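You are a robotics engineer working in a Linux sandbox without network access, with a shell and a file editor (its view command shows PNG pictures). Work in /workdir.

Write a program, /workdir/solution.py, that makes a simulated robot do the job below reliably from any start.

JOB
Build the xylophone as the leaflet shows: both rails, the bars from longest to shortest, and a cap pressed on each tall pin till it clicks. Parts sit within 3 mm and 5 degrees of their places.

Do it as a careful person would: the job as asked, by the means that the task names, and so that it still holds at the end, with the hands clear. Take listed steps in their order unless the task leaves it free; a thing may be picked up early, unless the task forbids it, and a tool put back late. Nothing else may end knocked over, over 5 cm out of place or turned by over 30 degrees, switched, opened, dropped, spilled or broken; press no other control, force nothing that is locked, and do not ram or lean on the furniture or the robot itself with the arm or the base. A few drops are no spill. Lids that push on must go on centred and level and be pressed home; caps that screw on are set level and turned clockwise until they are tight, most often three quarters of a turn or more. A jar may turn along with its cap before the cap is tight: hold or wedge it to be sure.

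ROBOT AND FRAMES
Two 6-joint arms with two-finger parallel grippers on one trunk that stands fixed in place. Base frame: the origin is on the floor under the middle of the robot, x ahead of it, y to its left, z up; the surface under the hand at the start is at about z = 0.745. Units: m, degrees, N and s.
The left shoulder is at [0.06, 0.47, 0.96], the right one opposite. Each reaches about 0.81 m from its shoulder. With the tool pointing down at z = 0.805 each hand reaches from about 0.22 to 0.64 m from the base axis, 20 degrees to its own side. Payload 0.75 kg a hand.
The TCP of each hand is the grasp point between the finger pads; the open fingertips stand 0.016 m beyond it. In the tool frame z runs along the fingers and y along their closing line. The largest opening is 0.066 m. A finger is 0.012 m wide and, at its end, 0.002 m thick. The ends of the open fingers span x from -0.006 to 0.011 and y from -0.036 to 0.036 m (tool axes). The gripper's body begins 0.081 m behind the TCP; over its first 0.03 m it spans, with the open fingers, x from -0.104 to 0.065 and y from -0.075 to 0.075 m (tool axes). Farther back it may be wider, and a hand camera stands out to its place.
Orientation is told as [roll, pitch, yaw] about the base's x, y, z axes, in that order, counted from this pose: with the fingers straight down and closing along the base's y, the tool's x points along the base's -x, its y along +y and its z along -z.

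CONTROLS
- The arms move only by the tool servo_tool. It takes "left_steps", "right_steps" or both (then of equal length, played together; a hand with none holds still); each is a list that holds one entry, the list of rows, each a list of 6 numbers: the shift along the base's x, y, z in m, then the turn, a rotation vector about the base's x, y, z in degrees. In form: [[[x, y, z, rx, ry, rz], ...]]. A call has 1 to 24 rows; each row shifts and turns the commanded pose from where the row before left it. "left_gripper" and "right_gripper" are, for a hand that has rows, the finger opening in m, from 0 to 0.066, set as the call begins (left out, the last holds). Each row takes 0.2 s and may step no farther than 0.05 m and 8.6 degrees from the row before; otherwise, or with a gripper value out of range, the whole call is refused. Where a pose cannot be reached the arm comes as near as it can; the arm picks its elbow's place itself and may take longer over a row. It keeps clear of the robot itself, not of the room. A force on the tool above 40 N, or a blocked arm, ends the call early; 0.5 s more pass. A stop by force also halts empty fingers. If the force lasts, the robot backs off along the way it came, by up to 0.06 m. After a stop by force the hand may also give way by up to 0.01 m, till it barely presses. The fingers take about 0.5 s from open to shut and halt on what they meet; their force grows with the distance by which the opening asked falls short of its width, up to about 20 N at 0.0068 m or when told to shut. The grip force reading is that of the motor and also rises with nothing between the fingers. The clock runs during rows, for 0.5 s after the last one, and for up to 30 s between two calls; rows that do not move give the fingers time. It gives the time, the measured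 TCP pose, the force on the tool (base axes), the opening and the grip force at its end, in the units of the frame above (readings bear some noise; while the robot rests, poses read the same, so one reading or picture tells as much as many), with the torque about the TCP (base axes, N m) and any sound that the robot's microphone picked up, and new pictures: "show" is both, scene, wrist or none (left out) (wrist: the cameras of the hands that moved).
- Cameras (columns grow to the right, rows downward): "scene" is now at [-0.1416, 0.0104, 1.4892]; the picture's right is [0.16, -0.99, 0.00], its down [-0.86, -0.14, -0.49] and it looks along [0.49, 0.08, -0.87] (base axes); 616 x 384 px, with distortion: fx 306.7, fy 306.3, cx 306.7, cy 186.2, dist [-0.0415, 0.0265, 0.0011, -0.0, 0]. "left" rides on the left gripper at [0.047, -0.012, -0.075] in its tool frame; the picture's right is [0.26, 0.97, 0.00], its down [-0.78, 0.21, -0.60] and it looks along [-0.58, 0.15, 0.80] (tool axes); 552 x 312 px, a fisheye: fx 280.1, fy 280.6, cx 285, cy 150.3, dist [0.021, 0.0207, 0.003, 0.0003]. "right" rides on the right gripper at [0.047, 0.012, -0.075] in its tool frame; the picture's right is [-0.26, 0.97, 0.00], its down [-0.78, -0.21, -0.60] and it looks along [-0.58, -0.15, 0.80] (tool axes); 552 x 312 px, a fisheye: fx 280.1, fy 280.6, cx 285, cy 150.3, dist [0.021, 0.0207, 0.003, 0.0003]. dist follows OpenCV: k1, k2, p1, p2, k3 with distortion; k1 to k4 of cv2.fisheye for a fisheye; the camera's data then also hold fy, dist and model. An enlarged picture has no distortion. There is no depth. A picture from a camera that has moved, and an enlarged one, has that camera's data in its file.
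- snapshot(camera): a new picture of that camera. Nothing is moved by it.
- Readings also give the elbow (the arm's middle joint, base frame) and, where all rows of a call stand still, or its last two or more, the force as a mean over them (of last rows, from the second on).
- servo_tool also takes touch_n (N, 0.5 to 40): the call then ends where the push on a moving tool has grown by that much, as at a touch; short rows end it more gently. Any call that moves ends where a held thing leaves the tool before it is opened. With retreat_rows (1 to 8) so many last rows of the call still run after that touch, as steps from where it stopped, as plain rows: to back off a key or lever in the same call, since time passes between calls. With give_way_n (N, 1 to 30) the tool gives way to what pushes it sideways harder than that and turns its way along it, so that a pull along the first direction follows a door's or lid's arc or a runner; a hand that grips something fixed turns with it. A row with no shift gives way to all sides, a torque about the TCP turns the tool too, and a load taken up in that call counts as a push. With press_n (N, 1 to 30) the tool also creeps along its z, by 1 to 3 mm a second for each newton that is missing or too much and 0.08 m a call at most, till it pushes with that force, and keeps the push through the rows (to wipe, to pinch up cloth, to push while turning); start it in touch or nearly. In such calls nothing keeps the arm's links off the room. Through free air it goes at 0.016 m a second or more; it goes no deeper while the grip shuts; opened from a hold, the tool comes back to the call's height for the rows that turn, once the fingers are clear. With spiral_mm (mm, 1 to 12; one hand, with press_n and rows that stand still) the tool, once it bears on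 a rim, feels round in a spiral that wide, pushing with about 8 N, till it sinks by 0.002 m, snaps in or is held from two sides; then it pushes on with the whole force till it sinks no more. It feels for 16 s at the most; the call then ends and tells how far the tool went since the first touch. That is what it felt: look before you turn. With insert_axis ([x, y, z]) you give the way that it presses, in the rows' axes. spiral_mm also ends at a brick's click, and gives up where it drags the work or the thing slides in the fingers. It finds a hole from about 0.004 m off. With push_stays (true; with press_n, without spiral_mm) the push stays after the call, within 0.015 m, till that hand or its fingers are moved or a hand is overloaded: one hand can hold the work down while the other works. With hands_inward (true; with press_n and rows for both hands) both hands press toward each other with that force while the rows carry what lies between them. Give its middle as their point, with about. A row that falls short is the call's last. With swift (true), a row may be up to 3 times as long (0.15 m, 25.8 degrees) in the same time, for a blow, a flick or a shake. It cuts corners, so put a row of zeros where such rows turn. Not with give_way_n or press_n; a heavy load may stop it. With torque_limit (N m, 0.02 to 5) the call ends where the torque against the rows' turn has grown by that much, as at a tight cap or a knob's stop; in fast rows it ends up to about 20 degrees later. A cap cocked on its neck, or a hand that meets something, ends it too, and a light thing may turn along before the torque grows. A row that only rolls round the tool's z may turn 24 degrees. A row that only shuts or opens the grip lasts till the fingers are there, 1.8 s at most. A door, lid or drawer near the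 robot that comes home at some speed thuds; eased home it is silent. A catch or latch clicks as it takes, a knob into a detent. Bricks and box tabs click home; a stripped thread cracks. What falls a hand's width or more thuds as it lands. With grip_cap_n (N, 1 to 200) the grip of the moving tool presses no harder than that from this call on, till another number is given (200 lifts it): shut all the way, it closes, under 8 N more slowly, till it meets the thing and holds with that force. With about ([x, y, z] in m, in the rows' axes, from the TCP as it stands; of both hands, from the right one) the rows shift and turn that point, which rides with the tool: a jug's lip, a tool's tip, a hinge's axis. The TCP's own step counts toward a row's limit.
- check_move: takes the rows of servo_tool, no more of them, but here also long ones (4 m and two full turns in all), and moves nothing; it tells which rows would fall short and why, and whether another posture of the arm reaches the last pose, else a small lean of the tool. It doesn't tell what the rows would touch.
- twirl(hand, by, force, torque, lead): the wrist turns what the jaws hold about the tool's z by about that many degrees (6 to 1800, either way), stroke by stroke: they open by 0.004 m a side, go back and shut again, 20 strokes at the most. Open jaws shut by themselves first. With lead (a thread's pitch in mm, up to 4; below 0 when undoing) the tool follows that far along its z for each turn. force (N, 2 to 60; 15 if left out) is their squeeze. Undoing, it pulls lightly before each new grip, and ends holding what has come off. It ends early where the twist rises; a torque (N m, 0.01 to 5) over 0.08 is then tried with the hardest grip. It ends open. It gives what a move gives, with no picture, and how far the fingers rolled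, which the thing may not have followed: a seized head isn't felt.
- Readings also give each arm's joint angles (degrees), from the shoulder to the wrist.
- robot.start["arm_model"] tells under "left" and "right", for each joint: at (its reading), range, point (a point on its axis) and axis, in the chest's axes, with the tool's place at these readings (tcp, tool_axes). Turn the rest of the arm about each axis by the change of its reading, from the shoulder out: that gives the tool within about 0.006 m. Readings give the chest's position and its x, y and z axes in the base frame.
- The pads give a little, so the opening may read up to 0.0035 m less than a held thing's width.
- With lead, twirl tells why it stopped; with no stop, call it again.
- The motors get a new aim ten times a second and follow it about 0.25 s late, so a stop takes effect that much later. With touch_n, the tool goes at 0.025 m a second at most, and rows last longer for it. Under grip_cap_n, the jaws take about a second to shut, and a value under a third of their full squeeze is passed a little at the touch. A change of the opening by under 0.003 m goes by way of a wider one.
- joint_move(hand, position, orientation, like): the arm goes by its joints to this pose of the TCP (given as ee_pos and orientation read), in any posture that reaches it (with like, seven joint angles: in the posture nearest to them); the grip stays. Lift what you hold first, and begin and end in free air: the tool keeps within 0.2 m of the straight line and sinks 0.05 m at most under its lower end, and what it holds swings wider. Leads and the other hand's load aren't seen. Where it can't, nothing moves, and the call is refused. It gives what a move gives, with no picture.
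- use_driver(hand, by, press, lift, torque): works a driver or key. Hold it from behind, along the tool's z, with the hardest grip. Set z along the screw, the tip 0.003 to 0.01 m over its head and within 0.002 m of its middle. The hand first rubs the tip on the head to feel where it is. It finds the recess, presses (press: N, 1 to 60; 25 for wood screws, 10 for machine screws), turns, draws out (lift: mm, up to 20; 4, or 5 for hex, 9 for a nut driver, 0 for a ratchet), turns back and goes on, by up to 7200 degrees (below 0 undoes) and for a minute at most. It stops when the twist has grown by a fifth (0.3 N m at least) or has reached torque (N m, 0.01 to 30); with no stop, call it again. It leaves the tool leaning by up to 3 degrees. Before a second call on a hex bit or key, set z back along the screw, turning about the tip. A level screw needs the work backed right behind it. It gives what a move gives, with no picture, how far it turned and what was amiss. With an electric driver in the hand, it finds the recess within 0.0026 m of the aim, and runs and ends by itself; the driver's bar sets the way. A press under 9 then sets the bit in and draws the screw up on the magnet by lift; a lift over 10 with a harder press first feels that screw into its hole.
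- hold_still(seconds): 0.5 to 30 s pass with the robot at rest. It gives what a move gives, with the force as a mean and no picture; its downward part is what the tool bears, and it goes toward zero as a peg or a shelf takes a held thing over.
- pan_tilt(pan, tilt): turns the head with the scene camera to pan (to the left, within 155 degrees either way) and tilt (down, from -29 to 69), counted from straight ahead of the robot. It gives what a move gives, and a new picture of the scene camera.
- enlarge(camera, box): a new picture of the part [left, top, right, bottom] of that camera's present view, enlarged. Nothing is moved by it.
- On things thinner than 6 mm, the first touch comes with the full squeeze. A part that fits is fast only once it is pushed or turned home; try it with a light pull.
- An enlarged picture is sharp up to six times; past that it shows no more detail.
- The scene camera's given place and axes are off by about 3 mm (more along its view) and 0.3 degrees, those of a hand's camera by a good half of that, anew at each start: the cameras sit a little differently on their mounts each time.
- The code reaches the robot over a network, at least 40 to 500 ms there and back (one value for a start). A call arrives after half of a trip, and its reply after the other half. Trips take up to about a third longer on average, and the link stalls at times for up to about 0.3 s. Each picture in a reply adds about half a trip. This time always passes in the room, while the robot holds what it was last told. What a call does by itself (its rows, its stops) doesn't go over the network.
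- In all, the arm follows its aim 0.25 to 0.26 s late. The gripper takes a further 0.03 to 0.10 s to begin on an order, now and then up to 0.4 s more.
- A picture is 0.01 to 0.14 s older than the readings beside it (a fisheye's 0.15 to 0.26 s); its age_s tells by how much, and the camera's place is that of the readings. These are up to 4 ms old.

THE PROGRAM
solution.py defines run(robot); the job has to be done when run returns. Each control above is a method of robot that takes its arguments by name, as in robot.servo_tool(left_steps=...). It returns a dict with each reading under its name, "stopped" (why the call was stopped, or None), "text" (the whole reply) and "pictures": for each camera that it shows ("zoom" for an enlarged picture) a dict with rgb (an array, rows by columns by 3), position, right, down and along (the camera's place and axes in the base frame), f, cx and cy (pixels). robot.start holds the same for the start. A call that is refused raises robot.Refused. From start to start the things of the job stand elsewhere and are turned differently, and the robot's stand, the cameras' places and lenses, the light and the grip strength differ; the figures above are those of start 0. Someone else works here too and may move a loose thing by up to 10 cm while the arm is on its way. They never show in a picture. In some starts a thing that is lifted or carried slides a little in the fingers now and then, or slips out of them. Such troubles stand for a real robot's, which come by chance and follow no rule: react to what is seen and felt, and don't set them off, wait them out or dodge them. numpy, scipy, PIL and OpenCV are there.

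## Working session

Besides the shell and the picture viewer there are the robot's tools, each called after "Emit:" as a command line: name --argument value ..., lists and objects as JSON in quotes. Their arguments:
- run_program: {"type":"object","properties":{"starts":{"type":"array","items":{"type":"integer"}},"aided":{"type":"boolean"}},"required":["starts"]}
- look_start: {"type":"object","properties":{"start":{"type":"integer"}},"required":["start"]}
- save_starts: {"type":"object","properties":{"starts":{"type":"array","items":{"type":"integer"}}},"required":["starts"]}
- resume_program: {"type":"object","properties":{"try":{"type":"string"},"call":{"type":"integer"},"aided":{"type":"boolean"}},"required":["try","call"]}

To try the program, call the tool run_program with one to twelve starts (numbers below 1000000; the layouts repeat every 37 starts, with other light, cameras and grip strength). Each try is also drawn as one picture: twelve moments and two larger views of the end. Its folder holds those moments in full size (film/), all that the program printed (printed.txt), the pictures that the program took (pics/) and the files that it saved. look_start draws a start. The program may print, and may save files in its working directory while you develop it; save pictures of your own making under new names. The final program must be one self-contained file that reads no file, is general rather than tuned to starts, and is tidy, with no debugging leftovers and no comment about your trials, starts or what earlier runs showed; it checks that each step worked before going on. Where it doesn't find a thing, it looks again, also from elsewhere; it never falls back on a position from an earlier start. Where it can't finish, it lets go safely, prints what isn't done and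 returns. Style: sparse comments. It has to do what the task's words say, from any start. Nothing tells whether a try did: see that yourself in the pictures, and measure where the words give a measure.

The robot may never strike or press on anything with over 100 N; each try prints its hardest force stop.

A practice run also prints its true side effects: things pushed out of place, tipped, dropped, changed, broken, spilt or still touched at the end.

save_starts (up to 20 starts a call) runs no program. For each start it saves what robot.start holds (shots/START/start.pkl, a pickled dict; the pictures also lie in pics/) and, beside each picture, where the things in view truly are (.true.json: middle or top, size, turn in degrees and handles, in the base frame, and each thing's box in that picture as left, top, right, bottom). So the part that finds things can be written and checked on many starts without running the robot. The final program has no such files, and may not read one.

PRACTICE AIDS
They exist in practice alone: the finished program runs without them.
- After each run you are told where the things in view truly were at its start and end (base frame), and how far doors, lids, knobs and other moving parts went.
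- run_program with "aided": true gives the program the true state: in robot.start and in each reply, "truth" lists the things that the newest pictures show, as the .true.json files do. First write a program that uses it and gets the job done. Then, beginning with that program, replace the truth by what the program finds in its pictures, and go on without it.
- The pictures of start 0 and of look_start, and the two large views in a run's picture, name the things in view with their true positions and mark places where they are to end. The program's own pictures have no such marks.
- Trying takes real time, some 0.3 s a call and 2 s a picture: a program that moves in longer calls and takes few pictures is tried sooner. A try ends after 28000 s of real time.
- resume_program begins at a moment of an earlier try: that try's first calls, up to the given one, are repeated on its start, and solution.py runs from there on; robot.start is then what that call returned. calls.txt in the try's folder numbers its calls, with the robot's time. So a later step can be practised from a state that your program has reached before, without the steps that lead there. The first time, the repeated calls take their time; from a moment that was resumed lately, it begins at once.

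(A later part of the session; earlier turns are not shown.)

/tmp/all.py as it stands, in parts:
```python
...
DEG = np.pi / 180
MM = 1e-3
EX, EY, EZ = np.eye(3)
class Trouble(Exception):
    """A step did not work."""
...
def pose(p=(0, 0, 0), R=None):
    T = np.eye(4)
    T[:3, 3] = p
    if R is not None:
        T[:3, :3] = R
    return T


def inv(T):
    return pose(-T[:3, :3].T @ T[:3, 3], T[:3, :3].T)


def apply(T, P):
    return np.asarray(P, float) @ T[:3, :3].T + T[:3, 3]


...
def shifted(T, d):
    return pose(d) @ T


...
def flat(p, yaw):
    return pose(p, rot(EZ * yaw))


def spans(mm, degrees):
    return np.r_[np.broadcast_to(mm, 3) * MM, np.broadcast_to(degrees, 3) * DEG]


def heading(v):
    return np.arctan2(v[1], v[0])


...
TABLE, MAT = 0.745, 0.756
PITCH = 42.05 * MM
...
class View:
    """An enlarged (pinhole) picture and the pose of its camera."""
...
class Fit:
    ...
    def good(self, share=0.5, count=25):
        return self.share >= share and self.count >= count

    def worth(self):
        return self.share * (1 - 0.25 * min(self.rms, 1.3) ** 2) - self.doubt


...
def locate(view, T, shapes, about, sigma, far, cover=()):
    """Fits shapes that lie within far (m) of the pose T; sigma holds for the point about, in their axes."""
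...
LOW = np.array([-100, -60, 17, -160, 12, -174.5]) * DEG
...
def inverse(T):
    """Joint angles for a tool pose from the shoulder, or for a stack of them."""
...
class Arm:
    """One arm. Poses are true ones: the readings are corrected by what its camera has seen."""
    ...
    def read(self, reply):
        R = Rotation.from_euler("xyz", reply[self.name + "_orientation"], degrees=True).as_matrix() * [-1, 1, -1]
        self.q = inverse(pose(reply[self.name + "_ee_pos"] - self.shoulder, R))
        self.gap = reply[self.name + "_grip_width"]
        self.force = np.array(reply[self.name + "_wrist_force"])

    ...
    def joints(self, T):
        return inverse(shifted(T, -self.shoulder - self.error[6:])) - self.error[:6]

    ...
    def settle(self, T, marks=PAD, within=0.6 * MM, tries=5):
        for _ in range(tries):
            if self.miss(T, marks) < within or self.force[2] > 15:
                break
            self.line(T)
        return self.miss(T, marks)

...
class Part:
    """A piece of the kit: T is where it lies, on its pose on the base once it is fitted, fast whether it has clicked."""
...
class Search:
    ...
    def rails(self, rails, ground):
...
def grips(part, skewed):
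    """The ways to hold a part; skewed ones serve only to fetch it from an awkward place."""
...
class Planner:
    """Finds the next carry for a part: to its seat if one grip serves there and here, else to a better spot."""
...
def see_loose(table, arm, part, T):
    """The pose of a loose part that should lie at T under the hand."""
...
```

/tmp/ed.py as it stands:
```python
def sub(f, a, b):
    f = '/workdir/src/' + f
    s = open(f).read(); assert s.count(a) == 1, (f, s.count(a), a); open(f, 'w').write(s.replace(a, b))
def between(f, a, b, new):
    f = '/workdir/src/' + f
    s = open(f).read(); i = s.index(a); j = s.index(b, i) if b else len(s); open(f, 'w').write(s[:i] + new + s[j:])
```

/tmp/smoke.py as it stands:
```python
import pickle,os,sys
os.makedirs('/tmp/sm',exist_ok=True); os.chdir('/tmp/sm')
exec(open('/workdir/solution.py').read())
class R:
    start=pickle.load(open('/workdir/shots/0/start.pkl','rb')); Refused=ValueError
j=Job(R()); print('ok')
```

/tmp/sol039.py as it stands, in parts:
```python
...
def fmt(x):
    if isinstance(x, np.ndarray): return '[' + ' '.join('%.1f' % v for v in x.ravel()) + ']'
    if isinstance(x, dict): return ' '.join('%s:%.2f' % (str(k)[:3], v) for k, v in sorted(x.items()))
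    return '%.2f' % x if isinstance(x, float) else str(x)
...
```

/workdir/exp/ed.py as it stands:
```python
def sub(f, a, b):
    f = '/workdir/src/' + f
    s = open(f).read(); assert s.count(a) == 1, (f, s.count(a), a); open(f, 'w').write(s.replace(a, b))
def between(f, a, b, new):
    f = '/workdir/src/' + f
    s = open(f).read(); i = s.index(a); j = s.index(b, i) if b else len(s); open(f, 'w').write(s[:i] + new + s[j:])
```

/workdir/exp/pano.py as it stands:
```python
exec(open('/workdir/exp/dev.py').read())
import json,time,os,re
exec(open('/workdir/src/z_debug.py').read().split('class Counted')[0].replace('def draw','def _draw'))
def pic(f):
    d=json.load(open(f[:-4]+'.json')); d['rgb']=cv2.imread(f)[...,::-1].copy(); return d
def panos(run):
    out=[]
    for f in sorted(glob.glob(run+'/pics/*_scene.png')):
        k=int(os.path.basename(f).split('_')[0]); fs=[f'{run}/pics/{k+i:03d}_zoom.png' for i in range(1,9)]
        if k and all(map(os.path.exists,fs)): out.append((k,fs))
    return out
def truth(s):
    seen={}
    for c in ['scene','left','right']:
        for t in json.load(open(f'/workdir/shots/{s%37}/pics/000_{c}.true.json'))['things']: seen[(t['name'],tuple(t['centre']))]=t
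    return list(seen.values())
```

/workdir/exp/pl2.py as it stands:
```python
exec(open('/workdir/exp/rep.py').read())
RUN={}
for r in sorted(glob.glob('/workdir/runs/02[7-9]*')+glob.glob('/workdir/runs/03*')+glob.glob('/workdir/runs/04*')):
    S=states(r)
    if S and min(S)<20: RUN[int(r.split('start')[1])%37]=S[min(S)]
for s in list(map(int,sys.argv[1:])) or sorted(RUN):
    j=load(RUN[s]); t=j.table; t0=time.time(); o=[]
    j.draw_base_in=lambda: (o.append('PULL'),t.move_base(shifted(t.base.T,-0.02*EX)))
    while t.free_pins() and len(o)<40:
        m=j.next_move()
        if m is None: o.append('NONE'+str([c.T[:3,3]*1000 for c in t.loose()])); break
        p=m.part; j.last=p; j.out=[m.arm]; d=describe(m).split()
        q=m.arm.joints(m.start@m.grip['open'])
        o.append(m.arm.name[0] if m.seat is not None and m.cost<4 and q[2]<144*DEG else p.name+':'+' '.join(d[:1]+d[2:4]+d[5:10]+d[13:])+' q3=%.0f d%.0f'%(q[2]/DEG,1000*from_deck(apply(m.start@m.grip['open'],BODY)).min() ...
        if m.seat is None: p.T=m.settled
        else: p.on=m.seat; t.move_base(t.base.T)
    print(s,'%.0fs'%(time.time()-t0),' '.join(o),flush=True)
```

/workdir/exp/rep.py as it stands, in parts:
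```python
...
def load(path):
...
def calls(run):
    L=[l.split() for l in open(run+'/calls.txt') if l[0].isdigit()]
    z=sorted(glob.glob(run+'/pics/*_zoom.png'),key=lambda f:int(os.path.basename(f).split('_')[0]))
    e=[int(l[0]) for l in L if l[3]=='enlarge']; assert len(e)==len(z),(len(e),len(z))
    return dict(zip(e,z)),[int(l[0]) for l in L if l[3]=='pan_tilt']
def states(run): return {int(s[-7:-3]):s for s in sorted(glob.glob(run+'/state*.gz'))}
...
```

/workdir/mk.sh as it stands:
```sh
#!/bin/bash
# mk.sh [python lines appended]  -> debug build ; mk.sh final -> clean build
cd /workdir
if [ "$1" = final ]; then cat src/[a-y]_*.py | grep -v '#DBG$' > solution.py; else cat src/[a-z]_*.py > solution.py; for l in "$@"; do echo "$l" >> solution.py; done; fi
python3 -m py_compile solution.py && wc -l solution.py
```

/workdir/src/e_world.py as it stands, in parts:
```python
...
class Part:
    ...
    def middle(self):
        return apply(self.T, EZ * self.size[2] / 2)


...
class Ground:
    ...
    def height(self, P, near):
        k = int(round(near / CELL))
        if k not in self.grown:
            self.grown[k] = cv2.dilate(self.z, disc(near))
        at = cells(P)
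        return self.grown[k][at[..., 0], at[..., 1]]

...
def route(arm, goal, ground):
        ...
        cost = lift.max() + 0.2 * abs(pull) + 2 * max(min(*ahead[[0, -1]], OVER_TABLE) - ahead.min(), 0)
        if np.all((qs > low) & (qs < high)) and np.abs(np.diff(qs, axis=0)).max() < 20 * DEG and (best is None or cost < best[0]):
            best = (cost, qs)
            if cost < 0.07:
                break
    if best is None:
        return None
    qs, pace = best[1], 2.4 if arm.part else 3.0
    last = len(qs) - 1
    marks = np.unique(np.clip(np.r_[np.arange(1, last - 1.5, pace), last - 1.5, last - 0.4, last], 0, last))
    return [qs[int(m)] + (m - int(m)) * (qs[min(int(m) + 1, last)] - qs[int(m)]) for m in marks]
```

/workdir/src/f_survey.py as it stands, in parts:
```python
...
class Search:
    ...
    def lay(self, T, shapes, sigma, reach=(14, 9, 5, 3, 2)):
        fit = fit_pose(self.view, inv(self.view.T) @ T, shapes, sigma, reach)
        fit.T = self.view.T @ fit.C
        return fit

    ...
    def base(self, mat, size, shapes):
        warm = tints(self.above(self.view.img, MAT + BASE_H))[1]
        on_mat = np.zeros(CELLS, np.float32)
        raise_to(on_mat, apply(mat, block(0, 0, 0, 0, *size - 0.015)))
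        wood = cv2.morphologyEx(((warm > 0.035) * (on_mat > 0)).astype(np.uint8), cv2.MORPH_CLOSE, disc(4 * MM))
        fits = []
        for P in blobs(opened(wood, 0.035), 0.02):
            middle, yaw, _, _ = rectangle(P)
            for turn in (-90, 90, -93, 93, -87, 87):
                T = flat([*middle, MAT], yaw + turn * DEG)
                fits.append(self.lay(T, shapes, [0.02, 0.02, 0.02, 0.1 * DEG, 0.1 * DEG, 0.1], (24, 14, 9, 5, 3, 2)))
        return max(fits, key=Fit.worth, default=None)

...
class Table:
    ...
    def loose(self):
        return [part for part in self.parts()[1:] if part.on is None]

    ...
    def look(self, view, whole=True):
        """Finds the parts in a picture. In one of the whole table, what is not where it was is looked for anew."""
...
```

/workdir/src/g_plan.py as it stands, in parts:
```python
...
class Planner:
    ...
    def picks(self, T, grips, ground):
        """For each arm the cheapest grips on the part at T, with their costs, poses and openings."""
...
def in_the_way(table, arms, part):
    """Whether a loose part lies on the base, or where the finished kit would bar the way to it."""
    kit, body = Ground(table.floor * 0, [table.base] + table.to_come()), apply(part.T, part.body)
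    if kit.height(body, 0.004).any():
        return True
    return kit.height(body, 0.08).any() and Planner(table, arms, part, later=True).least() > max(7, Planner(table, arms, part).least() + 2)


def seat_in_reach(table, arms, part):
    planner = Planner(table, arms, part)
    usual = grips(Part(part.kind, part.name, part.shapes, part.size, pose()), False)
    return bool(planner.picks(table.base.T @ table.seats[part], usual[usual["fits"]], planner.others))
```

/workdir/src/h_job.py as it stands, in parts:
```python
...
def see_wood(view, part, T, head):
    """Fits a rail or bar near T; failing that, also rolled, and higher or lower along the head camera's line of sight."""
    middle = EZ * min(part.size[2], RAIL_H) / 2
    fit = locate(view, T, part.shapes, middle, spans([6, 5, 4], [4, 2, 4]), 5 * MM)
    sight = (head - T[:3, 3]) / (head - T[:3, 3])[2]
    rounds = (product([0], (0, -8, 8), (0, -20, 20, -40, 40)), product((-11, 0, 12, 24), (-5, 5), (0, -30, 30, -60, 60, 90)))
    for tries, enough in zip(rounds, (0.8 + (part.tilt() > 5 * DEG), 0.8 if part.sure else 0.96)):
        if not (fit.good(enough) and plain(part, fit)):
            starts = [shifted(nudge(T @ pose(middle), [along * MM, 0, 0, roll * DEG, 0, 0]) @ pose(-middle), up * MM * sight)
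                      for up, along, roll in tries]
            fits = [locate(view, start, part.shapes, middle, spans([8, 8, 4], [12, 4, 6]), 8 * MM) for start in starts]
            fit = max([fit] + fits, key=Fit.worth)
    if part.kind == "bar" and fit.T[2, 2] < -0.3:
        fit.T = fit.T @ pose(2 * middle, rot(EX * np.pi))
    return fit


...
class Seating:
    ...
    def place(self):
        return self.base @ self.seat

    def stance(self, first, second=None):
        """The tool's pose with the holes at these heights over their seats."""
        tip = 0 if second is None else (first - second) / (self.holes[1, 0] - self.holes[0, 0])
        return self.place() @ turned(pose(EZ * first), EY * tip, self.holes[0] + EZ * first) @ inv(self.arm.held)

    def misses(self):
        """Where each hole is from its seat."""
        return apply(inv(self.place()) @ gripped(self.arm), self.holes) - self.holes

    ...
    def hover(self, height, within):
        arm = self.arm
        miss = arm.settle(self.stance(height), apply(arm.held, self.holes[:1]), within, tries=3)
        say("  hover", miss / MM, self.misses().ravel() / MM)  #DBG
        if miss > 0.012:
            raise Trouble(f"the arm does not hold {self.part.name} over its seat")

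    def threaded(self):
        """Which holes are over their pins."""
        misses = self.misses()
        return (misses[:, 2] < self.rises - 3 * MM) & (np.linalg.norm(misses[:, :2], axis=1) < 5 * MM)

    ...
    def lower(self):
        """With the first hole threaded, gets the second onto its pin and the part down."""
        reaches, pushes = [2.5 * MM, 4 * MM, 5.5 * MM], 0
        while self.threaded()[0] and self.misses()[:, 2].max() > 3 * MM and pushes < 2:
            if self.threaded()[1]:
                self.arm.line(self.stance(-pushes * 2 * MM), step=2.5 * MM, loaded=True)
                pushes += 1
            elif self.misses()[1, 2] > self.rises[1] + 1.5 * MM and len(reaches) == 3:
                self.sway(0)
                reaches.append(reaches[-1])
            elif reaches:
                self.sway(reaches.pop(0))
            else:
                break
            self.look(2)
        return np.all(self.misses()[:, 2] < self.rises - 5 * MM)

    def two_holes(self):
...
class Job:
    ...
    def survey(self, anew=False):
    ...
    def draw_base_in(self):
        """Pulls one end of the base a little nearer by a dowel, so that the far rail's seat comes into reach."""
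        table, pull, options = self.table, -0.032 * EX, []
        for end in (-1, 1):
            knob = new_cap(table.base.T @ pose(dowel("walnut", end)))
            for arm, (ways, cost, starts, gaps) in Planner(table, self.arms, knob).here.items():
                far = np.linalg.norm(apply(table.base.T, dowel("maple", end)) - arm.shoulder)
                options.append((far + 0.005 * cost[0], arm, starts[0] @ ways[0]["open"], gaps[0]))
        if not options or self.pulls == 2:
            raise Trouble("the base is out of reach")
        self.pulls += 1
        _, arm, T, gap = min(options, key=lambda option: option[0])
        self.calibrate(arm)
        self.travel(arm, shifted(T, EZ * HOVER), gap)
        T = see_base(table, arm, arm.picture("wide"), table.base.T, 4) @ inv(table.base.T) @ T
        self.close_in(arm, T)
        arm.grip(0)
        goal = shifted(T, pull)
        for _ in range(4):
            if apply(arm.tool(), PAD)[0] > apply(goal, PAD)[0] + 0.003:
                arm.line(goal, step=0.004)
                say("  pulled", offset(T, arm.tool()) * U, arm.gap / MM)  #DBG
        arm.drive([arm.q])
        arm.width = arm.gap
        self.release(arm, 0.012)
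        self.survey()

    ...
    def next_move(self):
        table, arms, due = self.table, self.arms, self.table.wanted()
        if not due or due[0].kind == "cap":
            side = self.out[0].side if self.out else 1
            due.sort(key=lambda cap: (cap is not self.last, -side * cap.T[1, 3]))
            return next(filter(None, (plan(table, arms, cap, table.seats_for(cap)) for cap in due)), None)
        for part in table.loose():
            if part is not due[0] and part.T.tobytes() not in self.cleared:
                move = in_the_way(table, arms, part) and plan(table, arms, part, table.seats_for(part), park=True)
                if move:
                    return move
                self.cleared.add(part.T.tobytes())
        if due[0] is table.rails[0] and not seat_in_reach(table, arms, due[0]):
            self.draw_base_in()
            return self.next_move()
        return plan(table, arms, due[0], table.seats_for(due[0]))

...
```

```bash
cd /workdir; cat > /tmp/e1.py <<'E'
exec(open('/workdir/exp/ed.py').read())
sub('g_plan.py','''    if kit.height(body, 0.004).any():
        return True
''','''    behind = part.kind == "cap" and apply(inv(table.base.T), part.middle())[0] > 0.05
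    if kit.height(body, 0.07 if behind else 0.004).any():
        return True
''')
sub('g_plan.py','''def seat_in_reach(table, arms, part):
''','''def seat_in_reach(table, arms, part):
    """Whether an arm reaches the part's seat with a little to spare."""
''')
sub('g_plan.py','''planner.picks(table.base.T @ table.seats[part], usual''','''planner.picks(shifted(table.base.T @ table.seats[part], 0.01 * EX), usual''')
sub('h_job.py','''        arm = self.arm
        miss = arm.settle(self.stance(height), apply(arm.held, self.holes[:1]), within, tries=3)
''','''        arm = self.arm
        if arm.joints(self.stance(height))[2] < LOW[2]:
            raise Trouble(f"the seat of {self.part.name} is out of reach")
        miss = arm.settle(self.stance(height), apply(arm.held, self.holes[:1]), within, tries=3)
''')
sub('e_world.py','''    last = len(qs) - 1
    marks = np.unique(np.clip(np.r_[np.arange(1, last - 1.5, pace), last - 1.5, last - 0.4, last], 0, last))
    return [qs[int(m)] + (m - int(m)) * (qs[min(int(m) + 1, last)] - qs[int(m)]) for m in marks]
''','''    # Near its full stretch the elbow turns fast, and needs more time.
    effort = np.r_[0, np.cumsum(np.maximum(np.abs(np.diff(qs[:, 2])) / (4 * DEG), 1))]
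    last = effort[-1]
    marks = np.unique(np.clip(np.r_[np.arange(1, last - 1.5, pace), last - 1.5, last - 0.4, last], 0, last))
    return list(np.transpose([np.interp(marks, effort, angles) for angles in qs.T]))
''')
sub('h_job.py','''    if part.kind == "bar" and fit.T[2, 2] < -0.3:
''','''    if part.kind == "rail" and fit.kinds.get("hole", 1) < 0.4:
        # The pads repeat along a rail; only its holes tell the right place.
        fits = [locate(view, fit.T @ pose(k * PITCH * EX), part.shapes, middle, spans([6, 5, 4], [4, 2, 4]), 5 * MM)
                for k in (-3, -2, -1, 1, 2, 3)]
        fit = max([fit] + fits, key=lambda fit: fit.worth() + 0.3 * fit.kinds.get("hole", 0))
    if part.kind == "bar" and fit.T[2, 2] < -0.3:
''')
sub('h_job.py','''        return np.all(self.misses()[:, 2] < self.rises - 5 * MM)
''','''        return np.all(self.threaded() & (self.misses()[:, 2] < self.rises - 5 * MM))
''')
sub('f_survey.py','''            for turn in (-90, 90, -93, 93, -87, 87):
                T = flat([*middle, MAT], yaw + turn * DEG)
                fits.append(self.lay(T, shapes, [0.02, 0.02, 0.02, 0.1 * DEG, 0.1 * DEG, 0.1], (24, 14, 9, 5, 3, 2)))
''','''            # Wood that lies against the base shifts the middle of the patch.
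            for aside in np.array([[0, 0, 0], [14, 0, 0], [-14, 0, 0], [0, 14, 0], [0, -14, 0]]) * MM:
                for turn in () if any(fit.good(0.8) for fit in fits) else (-90, 90, -93, 93, -87, 87):
                    T = flat([*middle, MAT] + aside, yaw + turn * DEG)
                    fits.append(self.lay(T, shapes, [0.02, 0.02, 0.02, 0.1 * DEG, 0.1 * DEG, 0.1], (24, 14, 9, 5, 3, 2)))
''')
E
python3 /tmp/e1.py; ./mk.sh; cat exp/dev.py | head -20; cat > /tmp/t1.py <<'E'
exec(open('/workdir/exp/rep.py').read())
run='/workdir/runs/039_start26'
P,pt=calls(run)
for call in pt[:3]:
    tb,v=survey(run,call); t0=time.time(); tb.look(v); print(call,fmt(tb.base.T[:3,3]*1000),len(tb.loose()),time.time()-t0)
E
python3 /tmp/t1.py; grep -nE "sight the|MOVE the" runs/039_start22/log.txt
```

```text
2298 solution.py
import sys,pickle,glob
sys.path.insert(0,'/workdir/exp')
import lib0
src=''.join(open(f).read() for f in sorted(glob.glob('/workdir/src/[a-y]_*.py')))
open('/tmp/all.py','w').write(src)
exec(compile(src,'/tmp/all.py','exec'))
np.set_printoptions(precision=2,suppress=True,linewidth=200)
def draw(view,C,shapes,im=None,col=(255,0,255),sc=1,cover=()):
    if im is None: im=cv2.resize(view.rgb,None,fx=sc,fy=sc,interpolation=cv2.INTER_CUBIC)
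    for kind,X,n,w in outline(view,C,shapes,cover,step=3):
        for u in view.pixels(apply(C,X)):
            x,y=np.round((u+0.5)*sc-0.5).astype(int)
            if 0<=y<im.shape[0] and 0<=x<im.shape[1]: im[y,x]=col
    return im
def grid(ims,cols,f='/tmp/m.png'):
    h=max(i.shape[0] for i in ims);w=max(i.shape[1] for i in ims)
    M=np.zeros((h*((len(ims)+cols-1)//cols),w*cols,3),np.uint8)
    for k,i in enumerate(ims): M[k//cols*h:k//cols*h+i.shape[0],k%cols*w:k%cols*w+i.shape[1]]=i
    cv2.imwrite(f,M[...,::-1])
4 [531.7 -25.6 756.0] 18 18.55326819419861
13 [531.1 -25.6 756.0] 18 16.834213733673096
22 [531.6 -25.6 756.0] 18 22.42740225791931
5:MOVE the maple rail left from 0.465,0.073,0.756 t0 to seat u-117 z9 l38 c6 gap30 call13 t14
18:sight the maple rail 0.90 253 0.34 bra:0.92 gre:0.82 hol:1.00 map:1.00 [0.4 0.4 0.1 0.1 0.2 -0.1]
19:  pic 5 sight the maple rail
61:MOVE the maple rail left from 0.370,0.271,0.763 t3 to seat u-91 z9 l30 c0 gap30 call80 t247
64:sight the maple rail 0.70 209 0.38 bra:0.75 gre:0.78 hol:0.17 map:0.59 [1.5 0.4 0.8 -0.3 -0.2 -0.2]
65:  pic 15 sight the maple rail
72:MOVE the maple rail left from 0.365,0.235,0.756 t1 to seat u-91 z9 l30 c0 gap30 call100 t290
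76:sight the maple rail 0.84 247 0.43 bra:0.93 gre:0.94 hol:0.00 map:0.74 [5.5 -3.7 9.3 -0.7 -1.5 -0.7]
77:  pic 18 sight the maple rail
78:MOVE the maple rail left from 0.360,0.231,0.765 t2 to seat u-91 z9 l30 c0 gap30 call102 t328
81:sight the maple rail 0.84 250 0.39 bra:0.91 gre:0.96 hol:0.00 map:0.71 [-0.2 -0.4 -0.2 -0.1 -0.1 -0.0]
82:  pic 19 sight the maple rail
169:MOVE the maple rail left from 0.549,0.183,0.774 t0 to seat u91 z7 l0 c3 gap30 call189 t558
175:sight the maple rail 0.79 292 0.49 bra:0.88 gre:0.90 hol:0.94 map:0.48 [-0.4 -0.4 -0.5 -0.9 -0.2 0.1]
176:  pic 35 sight the maple rail
207:MOVE the walnut rail left from 0.366,0.019,0.765 t83 to 0.39,0.04,105 u21 z30 l0 c0 gap16 call209 t627
210:sight the walnut rail 0.80 316 0.52 bra:0.79 gre:0.80 hol:0.33 wal:0.88 [0.6 -0.1 0.7 -6.6 -0.0 0.2]
211:  pic 43 sight the walnut rail
222:MOVE the walnut rail left from 0.386,0.042,0.756 t0 to seat u-91 z9 l30 c0 gap30 call224 t664
226:sight the walnut rail 0.80 241 0.43 bra:0.85 gre:0.90 hol:1.00 wal:0.56 [-0.3 3.9 0.9 0.1 -0.0 -0.4]
227:  pic 47 sight the walnut rail
```

```bash
cd /workdir; python3 exp/crop.py 1 runs/039_start22/d001.jpg:300,50,1900,700:0.8 runs/039_start22/d008.jpg:300,50,1900,700:0.8 runs/039_start22/d016.jpg:300,50,1900,700:0.8 2>&1 | tail -2; cat exp/crop.py
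```

```text
                                             ~~^^^^^^^^^^^^^
TypeError: 'NoneType' object is not subscriptable
import sys,cv2,numpy as np
# crop.py out  file:x0,y0,x1,y1:scale ...   (rows of 3)
ims=[]
cols=int(sys.argv[1])
for a in sys.argv[2:]:
    f,*r=a.split(':'); im=cv2.imread(f if f.startswith('/') else '/workdir/runs/'+f)
    if r and r[0]:
        x0,y0,x1,y1=map(int,r[0].split(',')); im=im[y0:y1,x0:x1]
    if len(r)>1: im=cv2.resize(im,None,fx=float(r[1]),fy=float(r[1]),interpolation=cv2.INTER_CUBIC)
    ims.append(im)
h=max(i.shape[0] for i in ims);w=max(i.shape[1] for i in ims)
M=np.zeros((h*((len(ims)+cols-1)//cols),w*cols,3),np.uint8)
for k,i in enumerate(ims): M[k//cols*h:k//cols*h+i.shape[0],k%cols*w:k%cols*w+i.shape[1]]=i
cv2.imwrite('/tmp/m.png',M)
```

View /tmp/m.png

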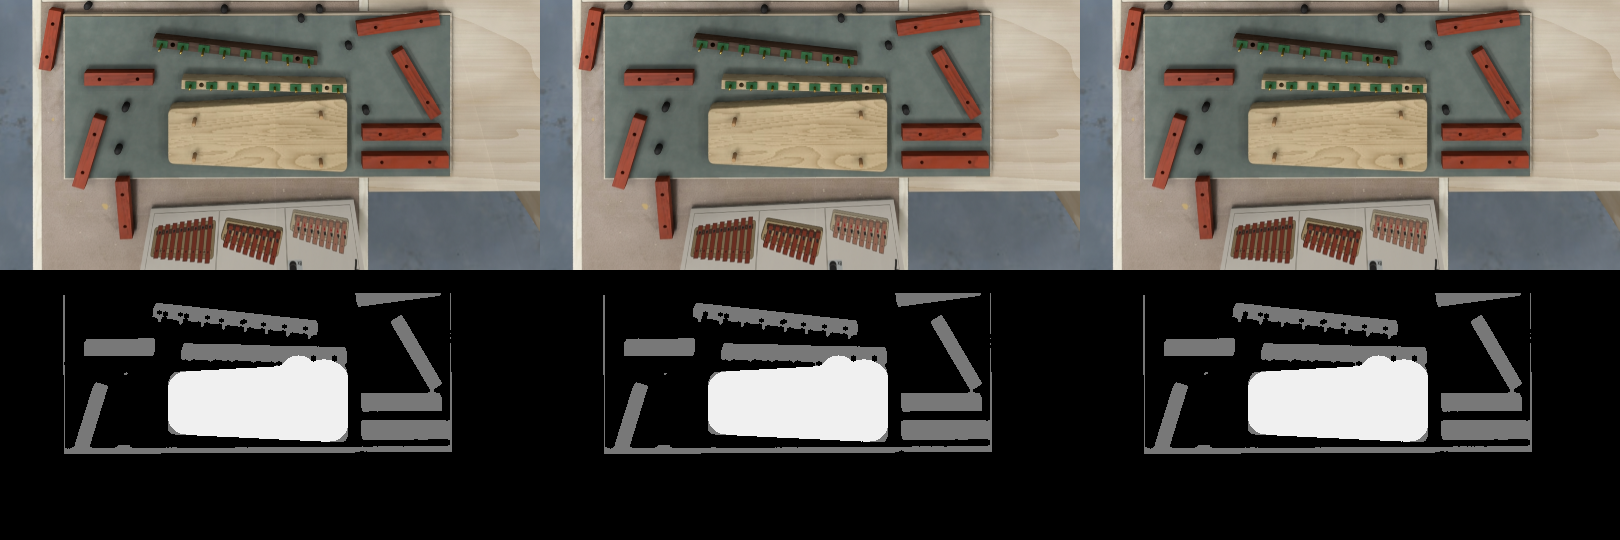

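```bash
cd /workdir; python3 exp/crop.py 1 039_start22/d001.jpg:300,50,1900,700:0.7 039_start22/d008.jpg:300,50,1900,700:0.7 039_start22/d016.jpg:300,50,1900,700:0.7 2>&1 | tail -2
```

```text
(no output)
```

View /tmp/m.png

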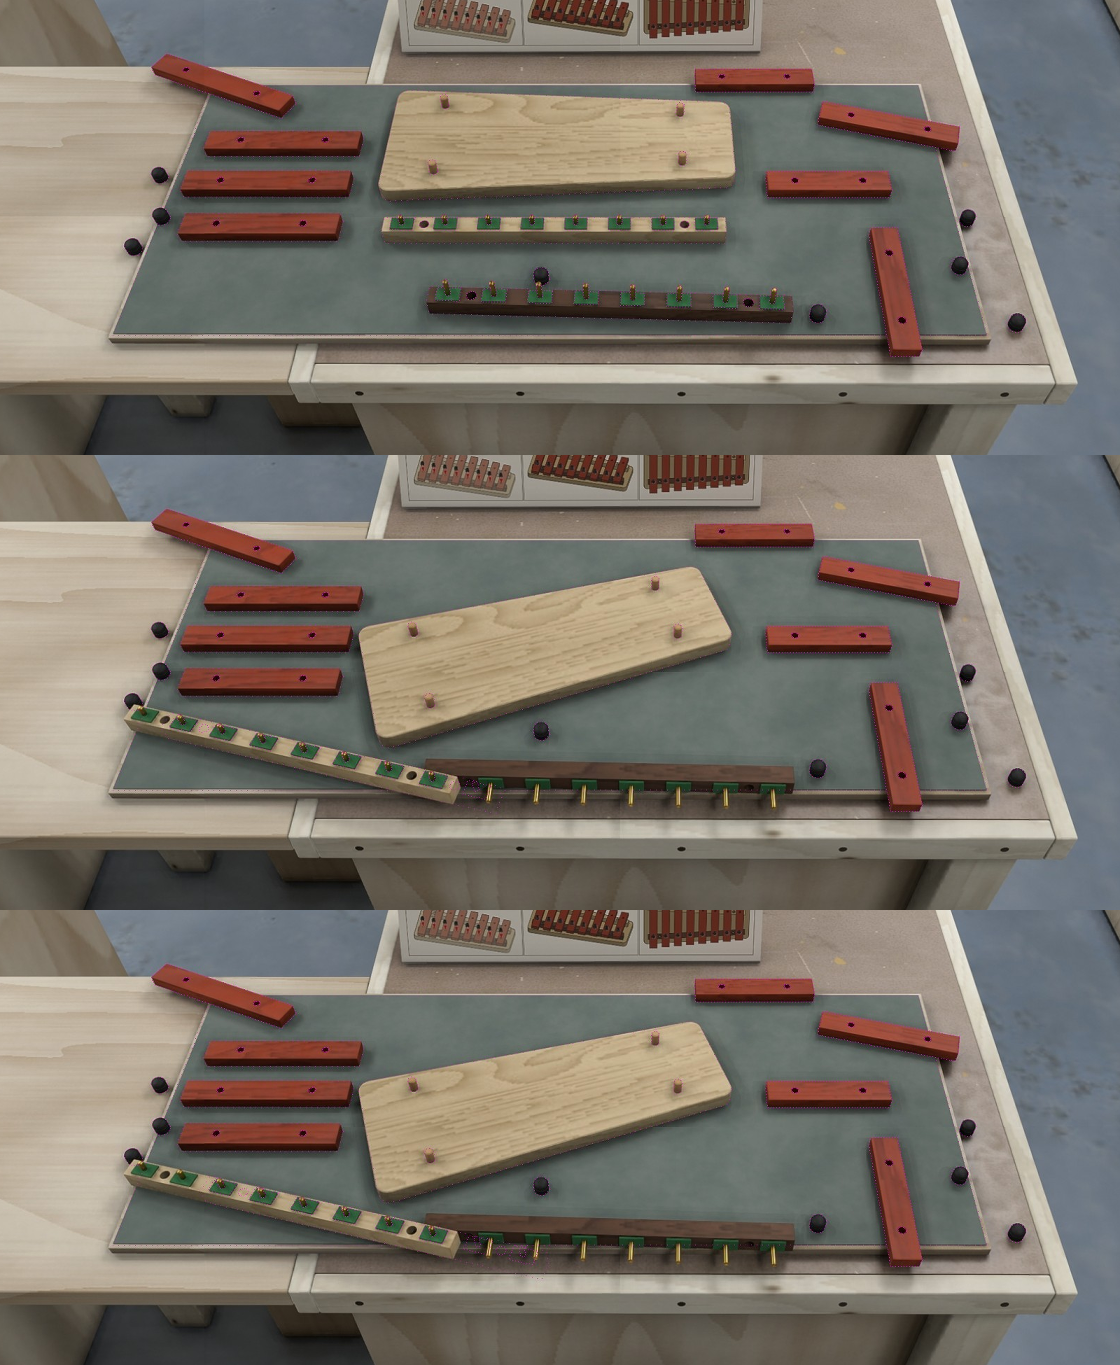

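```bash
cd /workdir; cat > /tmp/t2.py <<'E'
exec(open('/workdir/exp/rep.py').read())
import shutil
LOGF=sys.stdout; DRAW=False
draw=lambda *a: None
keep=lambda *a: None
run='/workdir/runs/039_start22'
_load=pickle.load
if not os.path.exists('/workdir/shots/22/start.pkl'): print('no shots 22')
def sighting(run,call):
    P,_=calls(run); job=load(states(run)[call]); log=open(run+'/log.txt').read()
    m=re.search(r'MOVE (.*?) (left|right) from ([-\d.]+),([-\d.]+),([-\d.]+).* gap(\d+) call%d '%call,log)
    arm=job.arms[m[2]=='right']; at=np.array([float(m[k]) for k in (3,4,5)])
    part=min([p for p in job.table.loose() if p.name==m[1]],key=lambda p:np.linalg.norm(p.T[:3,3]-at))
    a0=Arm(type('R',(),dict(start=pickle.load(open('/workdir/shots/0/start.pkl','rb'))))(),arm.name)
    seq=[P[c] for c in sorted(P) if c>call][:2]
    arm.q=inverse(shifted(View(pic(seq[0])).told@inv(a0.eye),-arm.shoulder)); arm.gap=int(m[6])*MM; arm.swung=False
    arm.robot=type('R',(),dict(enlarge=lambda s,**k:{'pictures':{'zoom':pic(seq.pop(0))}}))()
    return job,arm,part
print(list(states(run))[:12])
for call in (100,102,189,209,224):
    job,arm,part=sighting(run,call)
    try: print(call,fmt(see_loose(job.table,arm,part,part.T)[:3,3]*1000))
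    except Trouble as e: print(e)
E
python3 /tmp/t2.py
```

```text
no shots 22
[13, 35, 55, 100, 102, 113, 165, 177, 189, 197, 209, 224]
orient 0.41 171 [2.4 -3.2 -5.3 2.7 -0.4 0.6] False
sight the maple rail 0.88 343 0.40 bra:0.94 gre:0.94 hol:1.00 map:0.74 [78.0 2.8 6.9 0.8 1.6 -0.6]
100 [382.7 311.4 761.9]
orient 0.72 296 [0.2 0.4 -0.4 0.1 0.2 -0.0] True
sight the maple rail 0.88 352 0.40 bra:0.92 gre:0.93 hol:1.00 map:0.73 [-83.7 -0.4 -0.4 -0.4 -0.0 0.0]
102 [382.4 311.6 761.7]
orient 0.78 479 [0.2 0.8 0.2 -0.1 -0.2 -0.2] True
  near bar 2 0.05 3 [2.9 -2.3 -0.1 -0.0 0.0 -0.3]
  near bar 3 1.00 69 [0.2 0.4 -0.2 0.1 0.0 0.2]
  near bar 4 0.98 50 [-0.8 0.5 -0.1 0.4 0.0 0.3]
sight the maple rail 0.80 292 0.50 bra:0.89 gre:0.90 hol:0.94 map:0.48 [-0.6 -0.5 -0.3 -1.0 -0.2 0.2]
189 [549.9 182.8 773.7]
orient 0.57 312 [-0.1 -1.2 2.8 0.1 0.8 -0.2] True
sight the walnut rail 0.80 316 0.52 bra:0.79 gre:0.80 hol:0.33 wal:0.88 [0.7 -0.3 0.4 -6.7 -0.2 0.2]
209 [365.9 19.2 765.6]
orient 0.60 234 [-2.4 -0.4 -0.5 1.8 -5.0 0.4] False
sight the walnut rail 0.80 242 0.45 bra:0.84 gre:0.90 hol:1.00 wal:0.57 [-0.1 -3.9 1.0 0.0 0.0 -0.3]
224 [389.3 42.8 757.0]
```

```bash
cd /workdir; sed -i 's/min(S)<20/min(S)<40/' exp/pl2.py; (timeout 560 python3 exp/pl2.py 0 1 2 3 4 5 6 7 8 9 10 11 12 13 > /tmp/pa.txt 2>&1 &) ; timeout 560 python3 exp/pl2.py 24 22 14 15 16 17 18 19 20 21 23 25 26 > /tmp/pb.txt 2>&1; cut -c1-420 /tmp/pa.txt /tmp/pb.txt
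```

```text
0 32s r l l l l l r r bar 7:right 0.667,-0.328,0.752 t8 0.38,-0.02,90 u-46 z9 l28 c4 skew-0,8 q3=38 d352 r r r r r r r r r r r r r r r r r r r r r r r r r r r r r r r
1 37s a cap:left 0.722,0.220,0.745 t0 0.47,0.13,10 u-2 z9 l33 c3 q3=36 d362 PULL the maple rail:left 0.339,0.127,0.754 t89 0.37,0.13,90 u21 z28 l0 c1 q3=118 d25 l l bar 1:left 0.667,0.422,0.756 t0 0.41,0.13,60 u0 z9 l28 c4 skew-12,-0 q3=44 d383 l l l l bar 5:right 0.599,-0.177,0.756 t0 0.41,0.13,45 u-20 z9 l30 c2 q3=46 d345 l bar 6:right 0.474,-0.155,0.756 t0 0.41,0.13,45 u-19 z9 l30 c2 q3=94 d214 l bar 7:right 0.652
2 25s r l l l l l r r r r a cap:right 0.290,-0.355,0.745 t0 0.38,-0.02,0 u-3 z10 l0 c7 q3=142 d17 r r r r r r r r r r r r r r r r r r r r r r r r r r r r r
3 30s PULL PULL the maple rail:right 0.483,0.027,0.756 t1 seat u-117 z9 l30 c13 q3=80 d221 l l l l l r bar 6:right 0.594,-0.382,0.753 t19 seat u38 z9 l-20 c7 q3=101 d275 bar 7:right 0.727,-0.255,0.752 t7 seat u36 z12 l-35 c9 q3=52 d384 r r r r r r r r r r r r r r r r r r r r r r r r r r r r r
24 34s a cap:right 0.631,-0.131,0.756 t0 0.41,0.00,10 u-2 z10 l30 c1 q3=50 d276 r l l l l l r r r r r r r r r r r r r r r r r r r r r r r r r r r r r r r r r
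22 29s PULL l l l l l l bar 5:right 0.612,-0.278,0.756 t0 0.41,0.04,30 u0 z9 l30 c2 q3=69 d333 l r bar 7:right 0.684,-0.140,0.756 t0 0.41,0.04,30 u-36 z9 l39 c12 skew-34,-0 q3=46 d373 r r r r r r r r r r r r r r r r r r r r r r r r r r r r r
14 34s a cap:right 0.627,-0.244,0.756 t0 0.32,-0.02,90 u-2 z10 l30 c1 q3=77 d271 a cap:left 0.637,0.197,0.756 t0 0.32,0.04,60 u-2 z10 l30 c2 q3=65 d281 r l l l l l r r r r r r r r r r r r r r r r r r r r r r r r r r r r r r r r
15 29s r l l l l bar 4:left 0.425,0.221,0.756 t0 seat u-65 z12 l34 c6 q3=116 d165 r r r r r r r r r r r r r r r r r r r r r r r r r r r r r r r r r r
Traceback (most recent call last):
  File "/workdir/exp/pl2.py", line 10, in <module>
    m=j.next_move()
  File "/tmp/all.py", line 2124, in next_move
    table, arms, due = self.table, self.arms, self.table.wanted()
                                              ~~~~~~~~~~~~~~~~~^^
  File "/tmp/all.py", line 1159, in wanted
    due = self.to_fit()[:1] or [cap for cap in self.caps if cap.on is not None and not cap.fast] or self.loose()
                                                                                       ^^^^^^^^
AttributeError: 'Part' object has no attribute 'fast'
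```

```bash
cd /workdir; cat > /tmp/e2.py <<'E'
exec(open('/workdir/exp/ed.py').read())
s=open('/workdir/exp/pl2.py').read()
s=s.replace("else: p.on=m.seat;","else: p.on=m.seat; p.fast=p.kind=='cap';")
s=s.replace("t0=time.time(); o=[]","t0=time.time(); o=[]\n    for p in t.caps: p.fast=False")
open('/workdir/exp/pl2.py','w').write(s)
E
python3 /tmp/e2.py; pkill -f pl2.py; grep -l pulled runs/0[234]*/log.txt; cat > /tmp/r2.py <<'E'
exec(open('/workdir/exp/rep.py').read())
for r in sorted(glob.glob('/workdir/runs/03*')):
    if not os.path.exists(r+'/log.txt') or 'pulled' not in open(r+'/log.txt').read(): continue
    S=states(r); print(r)
    for c in list(S)[:4]:
        j=load(S[c]); t=j.table; part=t.rails[0]; o=[]
        if part.T is not None and part.on is None:
            pl=Planner(t,j.arms,part); usual = grips(Part(part.kind, part.name, part.shapes, part.size, pose()), False)
            for dx in (0,6,10,18,24,30):
                pk=pl.picks(shifted(t.base.T@t.seats[part],EX*dx*MM),usual[usual['fits']],pl.others)
                o.append(min((c[0] for _,c,_,_ in pk.values()),default=99))
        print('  ',c,fmt(t.base.T[:2,3]*1000),'%.0f'%(heading(t.base.T[:3,0])/DEG),fmt(np.array(o)),flush=True)
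E
python3 /tmp/r2.py; grep -h pulled runs/03*/log.txt
```

```text
runs/028_start3/log.txt
runs/033_start40/log.txt
runs/036_start77/log.txt
runs/037_start151/log.txt
runs/037_start77/log.txt
runs/039_start225/log.txt
/workdir/runs/033_start40
   13 [592.2 28.7] -1 [99.0 99.0 99.0 99.0 99.0 99.0]
   76 [573.8 32.8] 4 [1.1 2.1 6.4 99.0 99.0 99.0]
   87 [573.8 32.8] 4 [0.9 1.7 5.1 99.0 99.0 99.0]
   104 [574.6 30.6] 4 []
/workdir/runs/036_start77
   13 [591.7 16.7] -1 [99.0 99.0 99.0 99.0 99.0 99.0]
   63 [573.1 22.3] 4 [1.1 2.0 6.4 99.0 99.0 99.0]
   80 [573.1 22.3] 4 []
   92 [573.1 22.3] 4 []
/workdir/runs/037_start151
   13 [589.6 26.9] -1 [99.0 99.0 99.0 99.0 99.0 99.0]
   76 [568.9 32.2] 4 [0.6 1.2 2.6 99.0 99.0 99.0]
   87 [568.9 32.2] 4 [0.4 1.0 2.1 5.0 99.0 99.0]
   102 [568.9 32.2] 4 []
/workdir/runs/037_start77
   13 [591.6 16.7] -1 [99.0 99.0 99.0 99.0 99.0 99.0]
   82 [569.5 21.0] 5 [0.4 0.9 2.0 6.3 8.8 99.0]
   96 [569.5 21.0] 5 [0.4 0.9 2.0 6.3 8.8 99.0]
   110 [570.1 21.1] 5 [0.4 1.0 2.1 6.5 99.0 99.0]
/workdir/runs/039_start225
   13 [600.7 25.9] -1 [99.0 99.0 99.0 99.0 99.0 99.0]
   80 [579.9 31.4] 4 [0.9 1.7 5.2 99.0 99.0 99.0]
   93 [579.9 31.4] 4 [0.8 1.5 4.8 99.0 99.0 99.0]
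   106 [577.7 33.8] 5 []
  pulled [3.9 29.0 3.9 0.2 -0.2 -0.4] 7.60
  pulled [7.7 27.6 5.3 0.4 -0.0 -0.3] 7.50
  pulled [-17.3 -17.6 -11.4 -0.9 0.4 -0.3] 7.50
  pulled [-20.3 -20.2 -12.9 0.1 -0.0 -0.3] 7.50
  pulled [-20.2 -17.0 -11.1 -0.4 0.4 -0.1] 7.60
  pulled [-23.4 -20.7 -13.2 -0.1 -0.3 0.1] 7.60
  pulled [-19.1 -23.3 -6.9 -0.1 0.3 0.2] 7.60
```

```bash
cd /workdir; cat > /tmp/e3.py <<'E'
exec(open('/workdir/exp/ed.py').read())
sub('h_job.py','''        if not options or self.pulls == 2:
            raise Trouble("the base is out of reach")
        self.pulls += 1
''','''        self.pulls += 1
        if not options:
            raise Trouble("the base is out of reach")
''')
sub('h_job.py','''        if due[0] is table.rails[0] and not seat_in_reach(table, arms, due[0]):''','''        if due[0] is table.rails[0] and self.pulls < 4 and not seat_in_reach(table, arms, due[0]):''')
E
python3 /tmp/e3.py; sed 's/while t.free_pins() and len(o)<40/while t.rails[1].on is None and len(o)<12/' exp/pl2.py > /tmp/pl3.py; (timeout 560 python3 /tmp/pl3.py 0 1 2 3 4 5 6 7 8 9 10 11 12 13 > /tmp/pa.txt 2>&1 &) ; timeout 560 python3 /tmp/pl3.py 24 22 14 15 16 17 18 19 20 21 23 25 26 > /tmp/pb.txt 2>&1; sleep 15; cut -c1-330 /tmp/pa.txt /tmp/pb.txt
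```

```text
0 11s r l
1 17s a cap:left 0.722,0.220,0.745 t0 0.47,0.13,10 u-2 z9 l33 c3 q3=36 d362 PULL the maple rail:left 0.339,0.127,0.754 t89 0.37,0.13,90 u21 z28 l0 c1 q3=118 d25 l l
2 10s r l
3 12s PULL PULL the maple rail:right 0.483,0.027,0.756 t1 seat u-117 z9 l30 c13 q3=80 d221 l
4 12s r l
5 12s r l
6 11s r l
7 12s a cap:left 0.630,0.063,0.756 t0 0.32,0.02,90 u2 z9 l-39 c14 q3=41 d282 r l
8 11s l l
9 12s l l
10 9s l l
11 9s r l
12 9s r l
13 9s bar 3:left 0.593,0.301,0.756 t0 0.27,-0.01,-90 u0 z9 l30 c6 q3=66 d334 l l
24 14s a cap:right 0.631,-0.131,0.756 t0 0.41,0.00,10 u-2 z10 l30 c1 q3=50 d276 r l
22 10s PULL l l
14 15s a cap:right 0.627,-0.244,0.756 t0 0.32,-0.02,90 u-2 z10 l30 c1 q3=77 d271 a cap:left 0.637,0.197,0.756 t0 0.32,0.04,60 u-2 z10 l30 c2 q3=65 d281 r l
15 12s r l
16 15s a cap:left 0.645,0.206,0.756 t0 0.33,0.06,60 u-2 z10 l30 c2 q3=64 d289 r l
17 15s a cap:left 0.673,0.121,0.745 t0 0.32,-0.02,-150 u-2 z9 l33 c4 q3=39 d317 r l
18 14s a cap:right 0.600,-0.242,0.756 t0 0.31,0.02,90 u-2 z10 l30 c2 q3=84 d245 r l
19 12s r l
20 14s a cap:right 0.638,-0.051,0.756 t0 0.32,0.06,90 u-2 z9 l36 c3 q3=36 d279 l l
21 10s r l
23 14s a cap:right 0.638,-0.154,0.756 t0 0.32,-0.02,90 u-2 z10 l30 c1 q3=54 d282 r l
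25 8s l l
26 8s r l
```

```bash
cd /workdir; ./mk.sh final; python3 /tmp/lint.py solution.py; ./mk.sh; python3 /tmp/smoke.py 2>&1 | tail -5; cp solution.py /tmp/sol040.py
```

```text
2161 solution.py
undefined []
longest line 139 over 140: 0
2298 solution.py
ok
```

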